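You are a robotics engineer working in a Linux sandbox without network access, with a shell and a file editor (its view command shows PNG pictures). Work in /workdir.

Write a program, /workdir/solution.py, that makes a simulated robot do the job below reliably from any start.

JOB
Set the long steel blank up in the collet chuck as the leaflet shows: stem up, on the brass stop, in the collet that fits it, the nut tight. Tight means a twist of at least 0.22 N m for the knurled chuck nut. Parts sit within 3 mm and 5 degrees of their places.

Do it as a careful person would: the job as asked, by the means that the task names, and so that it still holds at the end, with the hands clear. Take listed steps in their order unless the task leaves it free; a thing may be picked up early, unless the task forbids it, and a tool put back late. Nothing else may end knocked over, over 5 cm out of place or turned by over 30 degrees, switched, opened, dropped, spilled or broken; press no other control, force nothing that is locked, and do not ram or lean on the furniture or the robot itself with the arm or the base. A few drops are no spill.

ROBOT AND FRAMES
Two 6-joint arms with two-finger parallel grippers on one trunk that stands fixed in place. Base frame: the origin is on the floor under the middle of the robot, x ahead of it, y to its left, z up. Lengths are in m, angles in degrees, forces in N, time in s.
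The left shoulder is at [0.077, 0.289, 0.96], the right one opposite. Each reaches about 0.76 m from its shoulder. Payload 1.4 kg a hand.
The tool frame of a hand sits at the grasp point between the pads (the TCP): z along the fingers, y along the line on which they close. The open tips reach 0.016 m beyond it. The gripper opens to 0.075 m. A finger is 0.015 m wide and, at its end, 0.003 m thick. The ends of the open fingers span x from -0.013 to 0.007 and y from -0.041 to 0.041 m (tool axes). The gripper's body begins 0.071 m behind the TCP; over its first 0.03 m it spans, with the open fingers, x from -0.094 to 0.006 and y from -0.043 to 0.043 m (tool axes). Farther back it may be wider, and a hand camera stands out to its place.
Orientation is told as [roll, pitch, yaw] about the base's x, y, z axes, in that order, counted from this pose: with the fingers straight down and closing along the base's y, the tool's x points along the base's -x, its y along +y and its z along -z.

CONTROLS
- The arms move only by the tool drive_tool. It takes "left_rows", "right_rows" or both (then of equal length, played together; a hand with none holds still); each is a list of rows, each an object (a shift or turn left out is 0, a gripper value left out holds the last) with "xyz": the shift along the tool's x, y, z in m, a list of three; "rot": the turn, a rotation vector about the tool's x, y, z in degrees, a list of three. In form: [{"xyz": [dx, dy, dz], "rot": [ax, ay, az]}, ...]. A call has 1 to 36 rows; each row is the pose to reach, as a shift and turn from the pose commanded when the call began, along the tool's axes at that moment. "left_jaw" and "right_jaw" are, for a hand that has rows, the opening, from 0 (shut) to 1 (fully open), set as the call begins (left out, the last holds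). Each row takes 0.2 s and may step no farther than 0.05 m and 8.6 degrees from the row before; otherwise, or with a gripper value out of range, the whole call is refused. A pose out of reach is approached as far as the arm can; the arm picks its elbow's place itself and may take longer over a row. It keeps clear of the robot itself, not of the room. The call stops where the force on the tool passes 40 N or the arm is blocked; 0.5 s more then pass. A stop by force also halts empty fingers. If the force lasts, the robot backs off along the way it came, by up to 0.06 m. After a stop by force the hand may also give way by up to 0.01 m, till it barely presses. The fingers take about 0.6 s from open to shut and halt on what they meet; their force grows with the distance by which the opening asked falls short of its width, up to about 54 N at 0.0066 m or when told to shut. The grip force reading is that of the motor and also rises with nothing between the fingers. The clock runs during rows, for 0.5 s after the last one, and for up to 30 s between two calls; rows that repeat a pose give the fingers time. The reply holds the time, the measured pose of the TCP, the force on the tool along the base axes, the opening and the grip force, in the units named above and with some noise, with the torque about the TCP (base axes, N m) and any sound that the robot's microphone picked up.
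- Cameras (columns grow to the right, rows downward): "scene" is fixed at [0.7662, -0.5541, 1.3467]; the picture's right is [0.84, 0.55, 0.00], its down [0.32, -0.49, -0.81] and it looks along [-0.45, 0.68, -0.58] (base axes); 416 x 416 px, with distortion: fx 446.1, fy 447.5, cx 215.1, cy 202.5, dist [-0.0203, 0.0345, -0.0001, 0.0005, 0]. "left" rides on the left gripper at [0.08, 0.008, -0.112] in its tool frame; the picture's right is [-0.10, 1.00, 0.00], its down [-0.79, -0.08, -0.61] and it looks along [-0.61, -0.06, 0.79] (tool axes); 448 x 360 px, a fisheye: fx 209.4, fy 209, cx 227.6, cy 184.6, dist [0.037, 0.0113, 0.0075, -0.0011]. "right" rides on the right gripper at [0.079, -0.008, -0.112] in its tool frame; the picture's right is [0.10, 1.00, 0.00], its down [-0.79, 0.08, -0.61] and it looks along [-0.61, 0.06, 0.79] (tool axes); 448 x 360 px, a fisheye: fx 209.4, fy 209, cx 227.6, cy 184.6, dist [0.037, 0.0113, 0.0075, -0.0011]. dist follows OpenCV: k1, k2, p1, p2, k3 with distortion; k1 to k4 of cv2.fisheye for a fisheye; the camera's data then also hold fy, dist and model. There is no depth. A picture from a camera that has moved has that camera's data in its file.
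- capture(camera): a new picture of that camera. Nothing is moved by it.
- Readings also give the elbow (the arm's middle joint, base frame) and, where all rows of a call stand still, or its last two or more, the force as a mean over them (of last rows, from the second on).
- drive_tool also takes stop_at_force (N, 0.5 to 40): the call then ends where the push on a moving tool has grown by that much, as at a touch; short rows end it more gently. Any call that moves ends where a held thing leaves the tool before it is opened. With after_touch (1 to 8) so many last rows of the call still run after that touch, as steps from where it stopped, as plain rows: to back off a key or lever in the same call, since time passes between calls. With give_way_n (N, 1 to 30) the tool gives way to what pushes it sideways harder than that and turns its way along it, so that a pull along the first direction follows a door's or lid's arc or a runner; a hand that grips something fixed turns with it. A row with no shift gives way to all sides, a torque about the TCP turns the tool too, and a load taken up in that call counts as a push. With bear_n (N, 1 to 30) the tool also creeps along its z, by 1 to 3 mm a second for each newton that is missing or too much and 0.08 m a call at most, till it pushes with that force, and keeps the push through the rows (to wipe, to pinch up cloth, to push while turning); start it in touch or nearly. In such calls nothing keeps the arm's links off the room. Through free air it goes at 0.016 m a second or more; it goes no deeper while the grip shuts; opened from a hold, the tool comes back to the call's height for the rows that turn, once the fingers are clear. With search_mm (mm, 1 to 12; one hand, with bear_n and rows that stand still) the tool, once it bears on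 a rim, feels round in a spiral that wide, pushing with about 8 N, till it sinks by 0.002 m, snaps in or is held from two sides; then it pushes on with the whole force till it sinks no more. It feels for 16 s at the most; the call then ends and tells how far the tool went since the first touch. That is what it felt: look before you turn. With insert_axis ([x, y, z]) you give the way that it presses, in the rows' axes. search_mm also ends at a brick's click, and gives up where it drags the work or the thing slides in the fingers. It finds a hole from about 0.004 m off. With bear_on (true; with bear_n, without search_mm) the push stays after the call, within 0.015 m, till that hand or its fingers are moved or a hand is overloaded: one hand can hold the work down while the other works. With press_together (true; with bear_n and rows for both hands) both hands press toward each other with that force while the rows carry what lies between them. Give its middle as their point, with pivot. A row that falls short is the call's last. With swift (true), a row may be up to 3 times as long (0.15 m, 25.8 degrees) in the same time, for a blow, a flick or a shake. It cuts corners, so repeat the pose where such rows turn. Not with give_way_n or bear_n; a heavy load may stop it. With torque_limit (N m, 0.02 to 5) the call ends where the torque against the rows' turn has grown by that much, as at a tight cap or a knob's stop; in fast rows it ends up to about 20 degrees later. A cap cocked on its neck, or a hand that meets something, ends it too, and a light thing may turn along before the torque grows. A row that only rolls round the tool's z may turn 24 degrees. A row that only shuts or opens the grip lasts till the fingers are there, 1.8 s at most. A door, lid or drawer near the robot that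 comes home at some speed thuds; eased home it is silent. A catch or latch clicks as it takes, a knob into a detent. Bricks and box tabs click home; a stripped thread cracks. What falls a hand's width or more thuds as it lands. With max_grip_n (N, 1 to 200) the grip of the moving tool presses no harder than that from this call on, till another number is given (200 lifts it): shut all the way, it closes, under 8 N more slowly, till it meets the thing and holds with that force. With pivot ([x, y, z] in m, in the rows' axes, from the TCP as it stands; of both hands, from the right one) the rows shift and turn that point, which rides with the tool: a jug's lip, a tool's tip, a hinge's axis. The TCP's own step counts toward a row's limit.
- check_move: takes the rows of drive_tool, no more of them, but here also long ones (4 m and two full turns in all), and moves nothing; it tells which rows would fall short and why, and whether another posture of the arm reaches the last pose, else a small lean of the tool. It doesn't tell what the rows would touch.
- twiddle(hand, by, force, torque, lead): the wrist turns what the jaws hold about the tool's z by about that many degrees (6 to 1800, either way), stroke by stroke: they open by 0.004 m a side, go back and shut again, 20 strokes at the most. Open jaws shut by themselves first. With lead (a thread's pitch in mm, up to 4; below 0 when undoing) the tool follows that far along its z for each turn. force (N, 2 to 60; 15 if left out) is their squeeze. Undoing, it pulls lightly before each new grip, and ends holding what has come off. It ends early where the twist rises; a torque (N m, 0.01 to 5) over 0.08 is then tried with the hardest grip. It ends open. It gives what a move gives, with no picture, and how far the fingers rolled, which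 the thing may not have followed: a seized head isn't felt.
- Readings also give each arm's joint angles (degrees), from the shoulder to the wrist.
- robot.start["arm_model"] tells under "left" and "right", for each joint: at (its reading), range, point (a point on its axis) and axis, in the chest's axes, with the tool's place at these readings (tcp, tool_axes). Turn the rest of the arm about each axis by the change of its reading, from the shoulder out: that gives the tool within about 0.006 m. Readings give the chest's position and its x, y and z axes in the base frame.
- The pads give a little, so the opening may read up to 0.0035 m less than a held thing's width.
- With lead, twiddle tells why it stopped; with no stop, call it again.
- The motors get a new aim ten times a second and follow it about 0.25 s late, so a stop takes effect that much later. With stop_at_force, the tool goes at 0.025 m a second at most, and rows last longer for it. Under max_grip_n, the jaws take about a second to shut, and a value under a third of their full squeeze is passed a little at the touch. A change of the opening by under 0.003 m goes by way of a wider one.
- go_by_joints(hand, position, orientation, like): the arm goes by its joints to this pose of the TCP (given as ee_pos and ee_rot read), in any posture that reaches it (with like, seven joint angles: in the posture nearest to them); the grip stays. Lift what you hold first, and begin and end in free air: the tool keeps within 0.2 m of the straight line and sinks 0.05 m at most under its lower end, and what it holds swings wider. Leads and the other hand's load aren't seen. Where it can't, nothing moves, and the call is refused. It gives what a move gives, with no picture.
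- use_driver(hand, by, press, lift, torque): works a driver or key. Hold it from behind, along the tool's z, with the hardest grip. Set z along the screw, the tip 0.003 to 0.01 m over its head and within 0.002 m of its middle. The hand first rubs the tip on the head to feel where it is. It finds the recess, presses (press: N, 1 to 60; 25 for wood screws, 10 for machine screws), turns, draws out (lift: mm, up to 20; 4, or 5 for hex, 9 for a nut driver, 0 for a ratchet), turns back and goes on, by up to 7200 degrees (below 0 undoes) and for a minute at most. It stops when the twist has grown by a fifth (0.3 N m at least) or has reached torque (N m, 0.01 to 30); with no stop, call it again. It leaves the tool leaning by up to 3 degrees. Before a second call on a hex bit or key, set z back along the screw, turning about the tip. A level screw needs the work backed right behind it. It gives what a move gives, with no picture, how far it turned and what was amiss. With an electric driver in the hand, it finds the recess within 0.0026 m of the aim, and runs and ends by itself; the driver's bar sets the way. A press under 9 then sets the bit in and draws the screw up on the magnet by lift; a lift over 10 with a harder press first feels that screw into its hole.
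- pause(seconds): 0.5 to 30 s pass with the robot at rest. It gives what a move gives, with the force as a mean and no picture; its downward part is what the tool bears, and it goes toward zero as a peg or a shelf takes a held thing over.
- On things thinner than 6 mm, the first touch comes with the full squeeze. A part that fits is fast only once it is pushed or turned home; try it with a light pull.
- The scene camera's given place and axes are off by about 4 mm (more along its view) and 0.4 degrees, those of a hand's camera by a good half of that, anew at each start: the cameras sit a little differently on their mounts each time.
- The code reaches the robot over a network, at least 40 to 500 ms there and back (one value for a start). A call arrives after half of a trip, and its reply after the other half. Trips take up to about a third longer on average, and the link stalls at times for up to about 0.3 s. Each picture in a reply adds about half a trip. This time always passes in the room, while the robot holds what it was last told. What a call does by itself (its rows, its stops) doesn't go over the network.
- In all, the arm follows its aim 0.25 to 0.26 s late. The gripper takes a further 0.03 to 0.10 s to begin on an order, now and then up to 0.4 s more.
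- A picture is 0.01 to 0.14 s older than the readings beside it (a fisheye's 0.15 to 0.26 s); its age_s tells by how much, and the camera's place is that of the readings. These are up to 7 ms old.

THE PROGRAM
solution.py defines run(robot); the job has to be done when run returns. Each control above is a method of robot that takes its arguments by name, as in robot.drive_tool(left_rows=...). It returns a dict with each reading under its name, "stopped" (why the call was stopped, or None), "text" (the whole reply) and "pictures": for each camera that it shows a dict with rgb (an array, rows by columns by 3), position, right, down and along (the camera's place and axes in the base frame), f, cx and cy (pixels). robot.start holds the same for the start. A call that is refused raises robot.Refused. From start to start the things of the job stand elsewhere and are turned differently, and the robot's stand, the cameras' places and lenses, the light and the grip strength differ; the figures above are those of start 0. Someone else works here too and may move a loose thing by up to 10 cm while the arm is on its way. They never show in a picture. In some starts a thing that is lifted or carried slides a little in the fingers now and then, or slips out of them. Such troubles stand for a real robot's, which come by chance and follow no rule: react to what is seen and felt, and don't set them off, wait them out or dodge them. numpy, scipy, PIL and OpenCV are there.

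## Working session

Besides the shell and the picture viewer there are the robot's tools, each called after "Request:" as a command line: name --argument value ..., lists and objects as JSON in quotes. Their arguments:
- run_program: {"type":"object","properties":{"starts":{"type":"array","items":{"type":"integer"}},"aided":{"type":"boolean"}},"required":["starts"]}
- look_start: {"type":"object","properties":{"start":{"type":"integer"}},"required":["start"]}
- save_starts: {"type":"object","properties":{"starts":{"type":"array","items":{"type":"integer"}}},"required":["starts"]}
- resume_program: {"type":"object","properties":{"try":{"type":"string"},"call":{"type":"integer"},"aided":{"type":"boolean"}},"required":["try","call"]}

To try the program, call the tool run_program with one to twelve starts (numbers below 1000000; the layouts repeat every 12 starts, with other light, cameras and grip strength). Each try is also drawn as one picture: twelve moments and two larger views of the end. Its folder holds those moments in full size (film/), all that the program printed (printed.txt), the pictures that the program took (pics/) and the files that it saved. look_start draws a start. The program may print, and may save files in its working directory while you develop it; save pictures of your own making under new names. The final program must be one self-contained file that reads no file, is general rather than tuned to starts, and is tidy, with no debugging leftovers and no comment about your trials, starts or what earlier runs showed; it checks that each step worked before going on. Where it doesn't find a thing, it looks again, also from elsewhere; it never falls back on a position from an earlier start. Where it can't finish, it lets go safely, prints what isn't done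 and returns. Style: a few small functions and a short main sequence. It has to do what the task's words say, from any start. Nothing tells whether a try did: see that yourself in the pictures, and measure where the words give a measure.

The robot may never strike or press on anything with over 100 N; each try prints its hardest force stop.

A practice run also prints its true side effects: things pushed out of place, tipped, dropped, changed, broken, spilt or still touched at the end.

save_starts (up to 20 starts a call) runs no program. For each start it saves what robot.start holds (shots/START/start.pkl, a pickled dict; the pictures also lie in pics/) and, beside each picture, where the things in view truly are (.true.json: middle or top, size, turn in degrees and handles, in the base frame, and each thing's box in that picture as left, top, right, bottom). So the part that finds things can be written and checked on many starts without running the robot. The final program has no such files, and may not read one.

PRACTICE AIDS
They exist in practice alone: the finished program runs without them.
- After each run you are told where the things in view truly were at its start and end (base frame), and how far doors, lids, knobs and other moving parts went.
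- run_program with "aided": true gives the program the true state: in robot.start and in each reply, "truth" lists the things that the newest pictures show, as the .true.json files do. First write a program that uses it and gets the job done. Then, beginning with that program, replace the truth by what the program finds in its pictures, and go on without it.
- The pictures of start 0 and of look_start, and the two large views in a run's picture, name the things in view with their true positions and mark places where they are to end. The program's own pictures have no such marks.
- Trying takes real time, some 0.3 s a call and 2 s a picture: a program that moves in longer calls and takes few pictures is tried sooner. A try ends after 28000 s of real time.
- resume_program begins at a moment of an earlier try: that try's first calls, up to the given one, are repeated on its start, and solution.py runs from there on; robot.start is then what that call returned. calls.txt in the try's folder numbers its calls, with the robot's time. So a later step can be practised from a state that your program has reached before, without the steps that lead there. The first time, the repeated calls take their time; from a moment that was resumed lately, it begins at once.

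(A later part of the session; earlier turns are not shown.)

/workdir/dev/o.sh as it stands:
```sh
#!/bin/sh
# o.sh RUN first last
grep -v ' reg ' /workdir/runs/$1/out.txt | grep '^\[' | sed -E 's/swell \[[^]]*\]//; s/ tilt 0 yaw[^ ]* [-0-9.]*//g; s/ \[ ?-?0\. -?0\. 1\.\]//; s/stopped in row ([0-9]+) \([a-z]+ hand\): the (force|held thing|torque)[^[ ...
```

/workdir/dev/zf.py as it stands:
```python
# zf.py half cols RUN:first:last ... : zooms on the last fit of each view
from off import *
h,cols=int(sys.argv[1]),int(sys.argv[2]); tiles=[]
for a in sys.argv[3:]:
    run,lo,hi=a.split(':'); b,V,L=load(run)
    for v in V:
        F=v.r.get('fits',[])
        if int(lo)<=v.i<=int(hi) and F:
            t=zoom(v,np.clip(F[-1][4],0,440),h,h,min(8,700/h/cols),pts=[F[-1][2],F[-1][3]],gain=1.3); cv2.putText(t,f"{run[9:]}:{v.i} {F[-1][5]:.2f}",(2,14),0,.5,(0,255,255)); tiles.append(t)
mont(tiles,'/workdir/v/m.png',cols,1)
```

Request:
run_program --starts '[52,57,59,60,64,65,67,68]' --aided true

```text
start 52: the program ran to its end; ended at 582 s after 312 calls; force stops 0; side effects: none; picture: runs/031_start52/film.png
truly, at the start (base frame, m): depth stop middle [0.571, 0.103, 0.735], turned 8.0 degrees; red-ringed collet middle [0.568, 0.183, 0.738], turned 120.0 degrees; long steel blank middle [0.624, -0.027, 0.772], turned -106.0 degrees; knurled chuck nut middle [0.433, 0.183, 0.738], turned 116.0 degrees; yellow-ringed collet middle [0.478, 0.287, 0.748], turned -90.0 degrees; collet board middle [0.54, 0.287, 0.729], turned -90.0 degrees; round nozzle middle [0.475, -0.137, 0.746], turned -90.0 degrees; blue-ringed collet middle [0.602, 0.287, 0.748], turned -90.0 degrees; two-way branch middle [0.475, -0.209, 0.752], turned -90.0 degrees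; hose board middle [0.52, -0.173, 0.73], turned -90.0 degrees; coolant valve fitting middle [0.56, -0.137, 0.759], turned -90.0 degrees; chuck parts board middle [0.561, -0.009, 0.732], turned -106.0 degrees; short hose piece middle [0.565, -0.209, 0.751], turned -90.0 degrees; collet chuck leaflet middle [0.764, 0.122, 0.867], turned -87.0 degrees
truly, at the end (base frame, m): red-ringed collet middle [0.486, 0.127, 0.788], turned 149.0 degrees; long steel blank middle [0.487, 0.128, 0.812], turned 139.0 degrees; knurled chuck nut middle [0.433, 0.183, 0.738], turned 116.0 degrees; yellow-ringed collet middle [0.478, 0.287, 0.748], turned -90.0 degrees; two-way branch middle [0.475, -0.209, 0.752], turned -90.0 degrees
the collet is not where it was
the collet slipped out of the fingers
the blank slipped out of the fingers
the blank slipped out of the fingers

start 57: the program ran to its end; ended at 1248 s after 526 calls; force stops 0; side effects: none; picture: runs/031_start57/film.png
truly, at the start (base frame, m): depth stop middle [0.494, 0.047, 0.735], turned -75.0 degrees; red-ringed collet middle [0.395, 0.13, 0.738], turned 58.0 degrees; long steel blank middle [0.587, 0.038, 0.772], turned -43.0 degrees; knurled chuck nut middle [0.685, -0.032, 0.733], turned 93.0 degrees; blue-ringed collet middle [0.364, 0.204, 0.748], turned -45.0 degrees; yellow-ringed collet middle [0.277, 0.117, 0.748], turned -45.0 degrees; collet board middle [0.32, 0.16, 0.729], turned -45.0 degrees; collet chuck leaflet middle [0.598, 0.213, 0.867], turned -44.0 degrees; chuck parts board middle [0.542, -0.01, 0.732], turned -43.0 degrees; round nozzle middle [0.574, -0.185, 0.746], turned -45.0 degrees; coolant valve fitting middle [0.634, -0.125, 0.759], turned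 -45.0 degrees
truly, at the end (base frame, m): red-ringed collet middle [0.395, 0.009, 0.788], turned -3.0 degrees; long steel blank middle [0.395, 0.01, 0.812], turned -50.0 degrees; knurled chuck nut middle [0.685, -0.032, 0.733], turned 93.0 degrees; blue-ringed collet middle [0.364, 0.204, 0.748], turned -45.0 degrees; collet board middle [0.32, 0.16, 0.729], turned -45.0 degrees; yellow-ringed collet middle [0.277, 0.117, 0.748], turned -45.0 degrees
the blank slipped out of the fingers
the blank is not where it was
the blank is not where it was
the blank is not where it was
FAIL the blank was not found

start 59: the program ran to its end; ended at 514 s after 303 calls; force stops 0; side effects: none; picture: runs/031_start59/film.png
truly, at the start (base frame, m): depth stop middle [0.487, 0.136, 0.735], turned -63.0 degrees; red-ringed collet middle [0.561, 0.156, 0.738], turned -172.0 degrees; long steel blank middle [0.654, -0.087, 0.772], turned -84.0 degrees; knurled chuck nut middle [0.604, 0.038, 0.733], turned -17.0 degrees; round nozzle middle [0.475, -0.187, 0.746], turned -90.0 degrees; yellow-ringed collet middle [0.478, 0.237, 0.748], turned -90.0 degrees; two-way branch middle [0.475, -0.259, 0.752], turned -90.0 degrees; coolant valve fitting middle [0.56, -0.187, 0.759], turned -90.0 degrees; hose board middle [0.52, -0.223, 0.73], turned -90.0 degrees; collet board middle [0.54, 0.237, 0.729], turned -90.0 degrees; short hose piece middle [0.565, -0.259, 0.751], turned -90.0 degrees; chuck parts board middle [0.588, -0.094, 0.732], turned -84.0 degrees; blue-ringed collet middle [0.602, 0.237, 0.748], turned -90.0 degrees
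truly, at the end (base frame, m): red-ringed collet middle [0.486, 0.077, 0.788], turned -177.0 degrees; long steel blank middle [0.487, 0.077, 0.812], turned -62.0 degrees; knurled chuck nut middle [0.604, 0.038, 0.733], turned -17.0 degrees; two-way branch middle [0.475, -0.259, 0.752], turned -90.0 degrees; yellow-ringed collet middle [0.478, 0.237, 0.748], turned -90.0 degrees; round nozzle middle [0.475, -0.187, 0.746], turned -90.0 degrees
the collet is not where it was
the collet slipped out of the fingers
the blank slipped out of the fingers

start 60: the program ran to its end; ended at 710 s after 296 calls; force stops 0; side effects: none; picture: runs/031_start60/film.png
truly, at the start (base frame, m): depth stop middle [0.583, -0.093, 0.735], turned 144.0 degrees; red-ringed collet middle [0.455, 0.123, 0.738], turned -141.0 degrees; long steel blank middle [0.579, -0.004, 0.772], turned -38.0 degrees; knurled chuck nut middle [0.489, 0.046, 0.733], turned 11.0 degrees; blue-ringed collet middle [0.364, 0.204, 0.748], turned -45.0 degrees; yellow-ringed collet middle [0.277, 0.117, 0.748], turned -45.0 degrees; collet board middle [0.32, 0.16, 0.729], turned -45.0 degrees; collet chuck leaflet middle [0.606, 0.169, 0.867], turned -42.0 degrees; chuck parts board middle [0.538, -0.055, 0.732], turned -38.0 degrees; round nozzle middle [0.574, -0.185, 0.746], turned -45.0 degrees; coolant valve fitting middle [0.634, -0.125, 0.759], turned -45.0 degrees; two-way branch middle [0.625, -0.236, 0.752], turned -45.0 degrees; hose board middle [0.631, -0.179, 0.73], turned -45.0 degrees; short hose piece middle [0.689, -0.173, 0.751], turned -45.0 degrees
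truly, at the end (base frame, m): red-ringed collet middle [0.396, 0.009, 0.788], turned -164.0 degrees; long steel blank middle [0.396, 0.009, 0.812], turned -76.0 degrees; knurled chuck nut middle [0.489, 0.046, 0.733], turned 11.0 degrees; blue-ringed collet middle [0.364, 0.204, 0.748], turned -45.0 degrees; yellow-ringed collet middle [0.277, 0.117, 0.748], turned -45.0 degrees; collet board middle [0.32, 0.16, 0.729], turned -45.0 degrees
the blank slipped out of the fingers

start 64: the program ran to its end; ended at 582 s after 273 calls; force stops 0; side effects: none; picture: runs/031_start64/film.png
truly, at the start (base frame, m): depth stop middle [0.571, 0.103, 0.735], turned 8.0 degrees; red-ringed collet middle [0.568, 0.183, 0.738], turned 120.0 degrees; long steel blank middle [0.624, -0.027, 0.772], turned -106.0 degrees; knurled chuck nut middle [0.433, 0.183, 0.738], turned 116.0 degrees; round nozzle middle [0.475, -0.137, 0.746], turned -90.0 degrees; two-way branch middle [0.475, -0.209, 0.752], turned -90.0 degrees; yellow-ringed collet middle [0.478, 0.287, 0.748], turned -90.0 degrees; hose board middle [0.52, -0.173, 0.73], turned -90.0 degrees; coolant valve fitting middle [0.56, -0.137, 0.759], turned -90.0 degrees; chuck parts board middle [0.561, -0.009, 0.732], turned -106.0 degrees; collet board middle [0.54, 0.287, 0.729], turned -90.0 degrees; short hose piece middle [0.565, -0.209, 0.751], turned -90.0 degrees; blue-ringed collet middle [0.602, 0.287, 0.748], turned -90.0 degrees
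truly, at the end (base frame, m): red-ringed collet middle [0.486, 0.127, 0.788], turned 115.0 degrees; long steel blank middle [0.487, 0.127, 0.812], turned -82.0 degrees; knurled chuck nut middle [0.433, 0.183, 0.738], turned 116.0 degrees; yellow-ringed collet middle [0.478, 0.287, 0.748], turned -90.0 degrees; two-way branch middle [0.475, -0.209, 0.752], turned -90.0 degrees
the stop slipped out of the fingers
the stop slipped out of the fingers
the blank slipped out of the fingers

start 65: the program ran to its end; ended at 404 s after 212 calls; force stops 0; side effects: none; picture: runs/031_start65/film.png
truly, at the start (base frame, m): depth stop middle [0.447, -0.056, 0.735], turned -14.0 degrees; red-ringed collet middle [0.407, 0.113, 0.738], turned -1.0 degrees; long steel blank middle [0.575, -0.02, 0.772], turned -41.0 degrees; knurled chuck nut middle [0.469, 0.085, 0.733], turned 123.0 degrees; blue-ringed collet middle [0.364, 0.204, 0.748], turned -45.0 degrees; yellow-ringed collet middle [0.277, 0.117, 0.748], turned -45.0 degrees; collet board middle [0.32, 0.16, 0.729], turned -45.0 degrees; collet chuck leaflet middle [0.623, 0.191, 0.867], turned -45.0 degrees; chuck parts board middle [0.532, -0.071, 0.732], turned -41.0 degrees; round nozzle middle [0.574, -0.185, 0.746], turned -45.0 degrees; coolant valve fitting middle [0.634, -0.125, 0.759], turned -45.0 degrees; two-way branch middle [0.625, -0.236, 0.752], turned -45.0 degrees; hose board middle [0.631, -0.179, 0.73], turned -45.0 degrees; short hose piece middle [0.689, -0.173, 0.751], turned -45.0 degrees
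truly, at the end (base frame, m): red-ringed collet middle [0.395, 0.01, 0.788], turned 18.0 degrees; long steel blank middle [0.395, 0.01, 0.812], turned -57.0 degrees; knurled chuck nut middle [0.469, 0.085, 0.733], turned 123.0 degrees; blue-ringed collet middle [0.364, 0.204, 0.748], turned -45.0 degrees; collet board middle [0.32, 0.16, 0.729], turned -45.0 degrees; yellow-ringed collet middle [0.277, 0.117, 0.748], turned -45.0 degrees
the stop is not where it was
the blank slipped out of the fingers

start 67: the program ran to its end; ended at 348 s after 183 calls; force stops 0; side effects: none; picture: runs/031_start67/film.png
truly, at the start (base frame, m): depth stop middle [0.373, -0.068, 0.735], turned -21.0 degrees; red-ringed collet middle [0.425, 0.209, 0.738], turned -24.0 degrees; long steel blank middle [0.599, -0.009, 0.772], turned -50.0 degrees; knurled chuck nut middle [0.473, 0.155, 0.733], turned -70.0 degrees; blue-ringed collet middle [0.364, 0.204, 0.748], turned -45.0 degrees; collet board middle [0.32, 0.16, 0.729], turned -45.0 degrees; yellow-ringed collet middle [0.277, 0.117, 0.748], turned -45.0 degrees; collet chuck leaflet middle [0.609, 0.198, 0.867], turned -46.0 degrees; chuck parts board middle [0.548, -0.052, 0.732], turned -50.0 degrees; round nozzle middle [0.574, -0.185, 0.746], turned -45.0 degrees; coolant valve fitting middle [0.634, -0.125, 0.759], turned -45.0 degrees
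truly, at the end (base frame, m): red-ringed collet middle [0.396, 0.009, 0.788], turned -23.0 degrees; long steel blank middle [0.395, 0.01, 0.812], turned -153.0 degrees; knurled chuck nut middle [0.473, 0.155, 0.733], turned -70.0 degrees; blue-ringed collet middle [0.364, 0.204, 0.748], turned -45.0 degrees; collet board middle [0.32, 0.16, 0.729], turned -45.0 degrees; yellow-ringed collet middle [0.277, 0.117, 0.748], turned -45.0 degrees
the blank slipped out of the fingers

start 68: the program ran to its end; ended at 578 s after 302 calls; force stops 0; side effects: none; picture: runs/031_start68/film.png
truly, at the start (base frame, m): depth stop middle [0.338, 0.073, 0.735], turned 33.0 degrees; red-ringed collet middle [0.634, 0.027, 0.738], turned -115.0 degrees; long steel blank middle [0.563, -0.018, 0.772], turned -48.0 degrees; knurled chuck nut middle [0.506, 0.132, 0.733], turned 42.0 degrees; yellow-ringed collet middle [0.276, 0.117, 0.748], turned -45.0 degrees; blue-ringed collet middle [0.364, 0.204, 0.748], turned -45.0 degrees; collet board middle [0.32, 0.161, 0.729], turned -45.0 degrees; chuck parts board middle [0.514, -0.062, 0.732], turned -48.0 degrees; round nozzle middle [0.574, -0.185, 0.746], turned -45.0 degrees; collet chuck leaflet middle [0.601, 0.215, 0.867], turned -45.0 degrees; coolant valve fitting middle [0.634, -0.125, 0.759], turned -45.0 degrees; two-way branch middle [0.625, -0.236, 0.752], turned -45.0 degrees; hose board middle [0.631, -0.179, 0.73], turned -45.0 degrees; short hose piece middle [0.689, -0.173, 0.751], turned -45.0 degrees
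truly, at the end (base frame, m): red-ringed collet middle [0.395, 0.01, 0.788], turned -112.0 degrees; long steel blank middle [0.395, 0.01, 0.812], turned 7.0 degrees; knurled chuck nut middle [0.506, 0.132, 0.733], turned 42.0 degrees; blue-ringed collet middle [0.364, 0.204, 0.748], turned -45.0 degrees; collet board middle [0.32, 0.161, 0.729], turned -45.0 degrees; yellow-ringed collet middle [0.276, 0.117, 0.748], turned -45.0 degrees
the blank slipped out of the fingers
the blank slipped out of the fingers
the blank slipped out of the fingers
```

```bash
cd /workdir/dev; sh o.sh 031_start57 | awk '/DROP/{p=1} p' | grep -B1 'insert\|seated\|LOST\|plan' | grep -v '^--\|miss' | sed -E 's/array//; s/(plan [a-z]+ [a-z]+ [-0-9]+ \[[^]]*\]) \[[^]]*\]/\1/; s/ yaw.*//; s/blank//g; s/LOST the/L/' | cut -c1-110 | head -24; for d in ../runs/029* ../runs/03*; do grep -B1 'seated? blank' $d/out.txt | awk '/fit/{printf "%s/", $4} /seated/{printf "%s ", $4}'; printf '| '; done
```

```text
[132] DROP  [532.03 15.27 858.6 ]
[134] L  slipped out of the fingers
[146] locate nut 0.86 [692.9 -33.5 733.6] nut:[685. -32. 733.]
[146] plan  right -45 [4.1 0.53] roll 0 spare 18 
[207] insert False [ 0.52 0.1 53.89] [-2.8 -5.7 1.3]
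[209] truth stop:[395. 9. 755.] collet:[395. 9. 788.] :[395. 10. 812.] tilt 179
[214] seated?  inf
[217] fit  0.26 mid [401.3 4.8 811.1] d [-0.1 0. -1.4 -0.1 -0.9]  :[395. 10. 812.] tilt 179
[217] seated?  inf
[221] fit  0.29 mid [401.3 5.3 810.5] d [-0.2 0.6 -2. -0.7 -0.4]  :[395. 10. 812.] tilt 179
[221] seated?  inf
[267] locate nut 0.52 [692.9 -33.5 733.6] nut:[685. -32. 733.]
[267] plan  right -50 [8.6 4.72] roll 0 spare 28 
[274] fit  0.39 mid [478.8 -73. 725. ] d [ 1. 0.4 -1.5 -2.1 -0.3]  :[395. 10. 812.] tilt 180
[274] L  is not where it was
[347] locate nut 0.93 [687.9 -35.2 733.7] nut:[685. -32. 733.]
[347] plan  left -40 [16.98 13.8 ] roll 0 spare 8 
[354] fit  0.29 mid [647.1 -93.1 737.4] d [-1.4 -5.5 -0.2 4.5 -0.1]  :[395. 10. 812.] tilt 180
[354] L  is not where it was
[417] locate nut 0.26 [687.9 -35.2 733.7] nut:[685. -32. 733.]
[417] plan  right -15 [4.22 2.75] roll 0 spare 18 
[421] conform  123.0 [ 9.7 9.3 3.5 -0.2 -21.4]
[424] L  is not where it was
0.79/-0.1 | 0.59/-1.7 | 0.74/-0.5 | 0.45/inf 0.6/-0.6 | 0.51/0.2 | 0.53/0.8 | 0.81/1.5 | 0.77/-0.9 | | 0.66/-0.1 | 0.76/0.1 | 0.68/0.9 | 0.32/inf 0.23/inf inf inf inf 0.34/inf | 0.61/1.0 | | 0.57/-1.3 | | | 0.45/inf 0.58/0.3 | 0.74/-1.1 | 0.79/0.9 | 0.77/-0.1 | inf 0.23/inf inf 0.67/-1.0 | inf 0.26/inf 0.29/inf | 0.69/0.2 | 0.6/-0.4 | 0.76/0.7 | 0.69/-0.3 | 0.72/-0.7 | 0.63/-1.8 | 
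```

```bash
cd /workdir/dev; sh o.sh 031_start57 146 207 | grep -v 'nut\|conform\|miss' | sed -E 's/blank:\[/[/; s/ yaw.*//; s/fit blank//; s/mid //' | cut -c1-110 | awk '!/^\[146\]  /' | head -34; python3 zf.py 60 5 031_start57:136:200
```

```text
[146] spot blank 0.81 [514.8 68.8 726. ] [0. 1. 0.]
[146] spot blank 0.79 [452.2 100.9 762.5]
[146] spot blank 0.79 [426.2 36.9 762.5]
[146] spot blank 0.77 [337.2 -27.1 772.5]
[146] spot blank 0.74 [421.2 121.9 772.5]
[146] spot blank 0.7 [518.1 45.7 726. ] [-0. -1. 0.]
[146] fit_views blank [0.59 0.64 0.59 0. ] True
[146] fit_views blank [0. 0. 0. 0.] True
[146] fit_views blank [0. 0. 0.41 0. ] False
[146] fit_views blank [0. 0. 0.4 0. ] False
[146] fit_views blank [0. 0. 0. 0.] True
[146] fit_views blank [0. 0. 0. 0.] True
[146] fit_views blank [0.76 0. 0.67 0.7 ] True
[146] fit_views blank [0.7 0. 0.67 0. ] True
[146] fit_views blank [0. 0. 0. 0.48] False
[146] fit_views blank [0. 0.4 0. 0. ] False
[146] fit_views blank [0. 0. 0. 0.] True
[146] fit_views blank [0. 0. 0. 0.] True
[146] fit_views blank [0. 0. 0. 0.] True
[146] fit_views blank [0.57 0. 0. 0. ] False
[146] fit_views blank [0.51 0. 0. 0. ] False
[146] fit_views blank [0.79 0. 0.7 0.69] True
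[146] locate blank 0.59 [518.5 47. 726.7] [ 0.02 -1. 0.02] [510. 70. 726.] tilt 90
[146] plan blank right -45 [4.1 0.53] [28.51 67.61 59.84 27.93 38.37 54.55] roll 0 spare 18 
[178]  0.7 [516.2 46.6 727.9] d [-2.5 -1.6 -0.9 -2.2 -5.7]  [510. 70. 726.] tilt 90
[181]  0.66 [515.1 49.4 725.5] d [ 0.1 -2.8 -3.7 -2.1 -3.2]  [510. 70. 726.] tilt 90
[184]  0.52 [514.9 49.6 725.6] d [ 0.1 -3. -3.9 -2.1 -2.8]  [510. 70. 726.] tilt 90
[187]  0.46 [515.1 49.8 725.9] d [-0.2 -2.7 -4.2 -2.1 -2.6]  [510. 70. 726.] tilt 90
[188] width 10.7
[194]  0.48 [399. 6.7 856.1] d [ 2.9 -0.2 -14.3 -0.1 2.7]  [394. 8. 852.] tilt 178
[194] SLID
[194] held blank err [-1.4 2.5 4.1] tilt 2.6 178 foot [-0.9 0.7 93.7]
[197]  0.3 [401.3 5. 852.4] d [ 0.3 -0.2 -1.5 -0. -0.7]  [397. 6. 849.] tilt 176
[197]  0.25 [401.2 4.8 853.9] d [ 0.4 0.1 -0.1 -0.1 -0.1]  [397. 6. 849.] tilt 176
```

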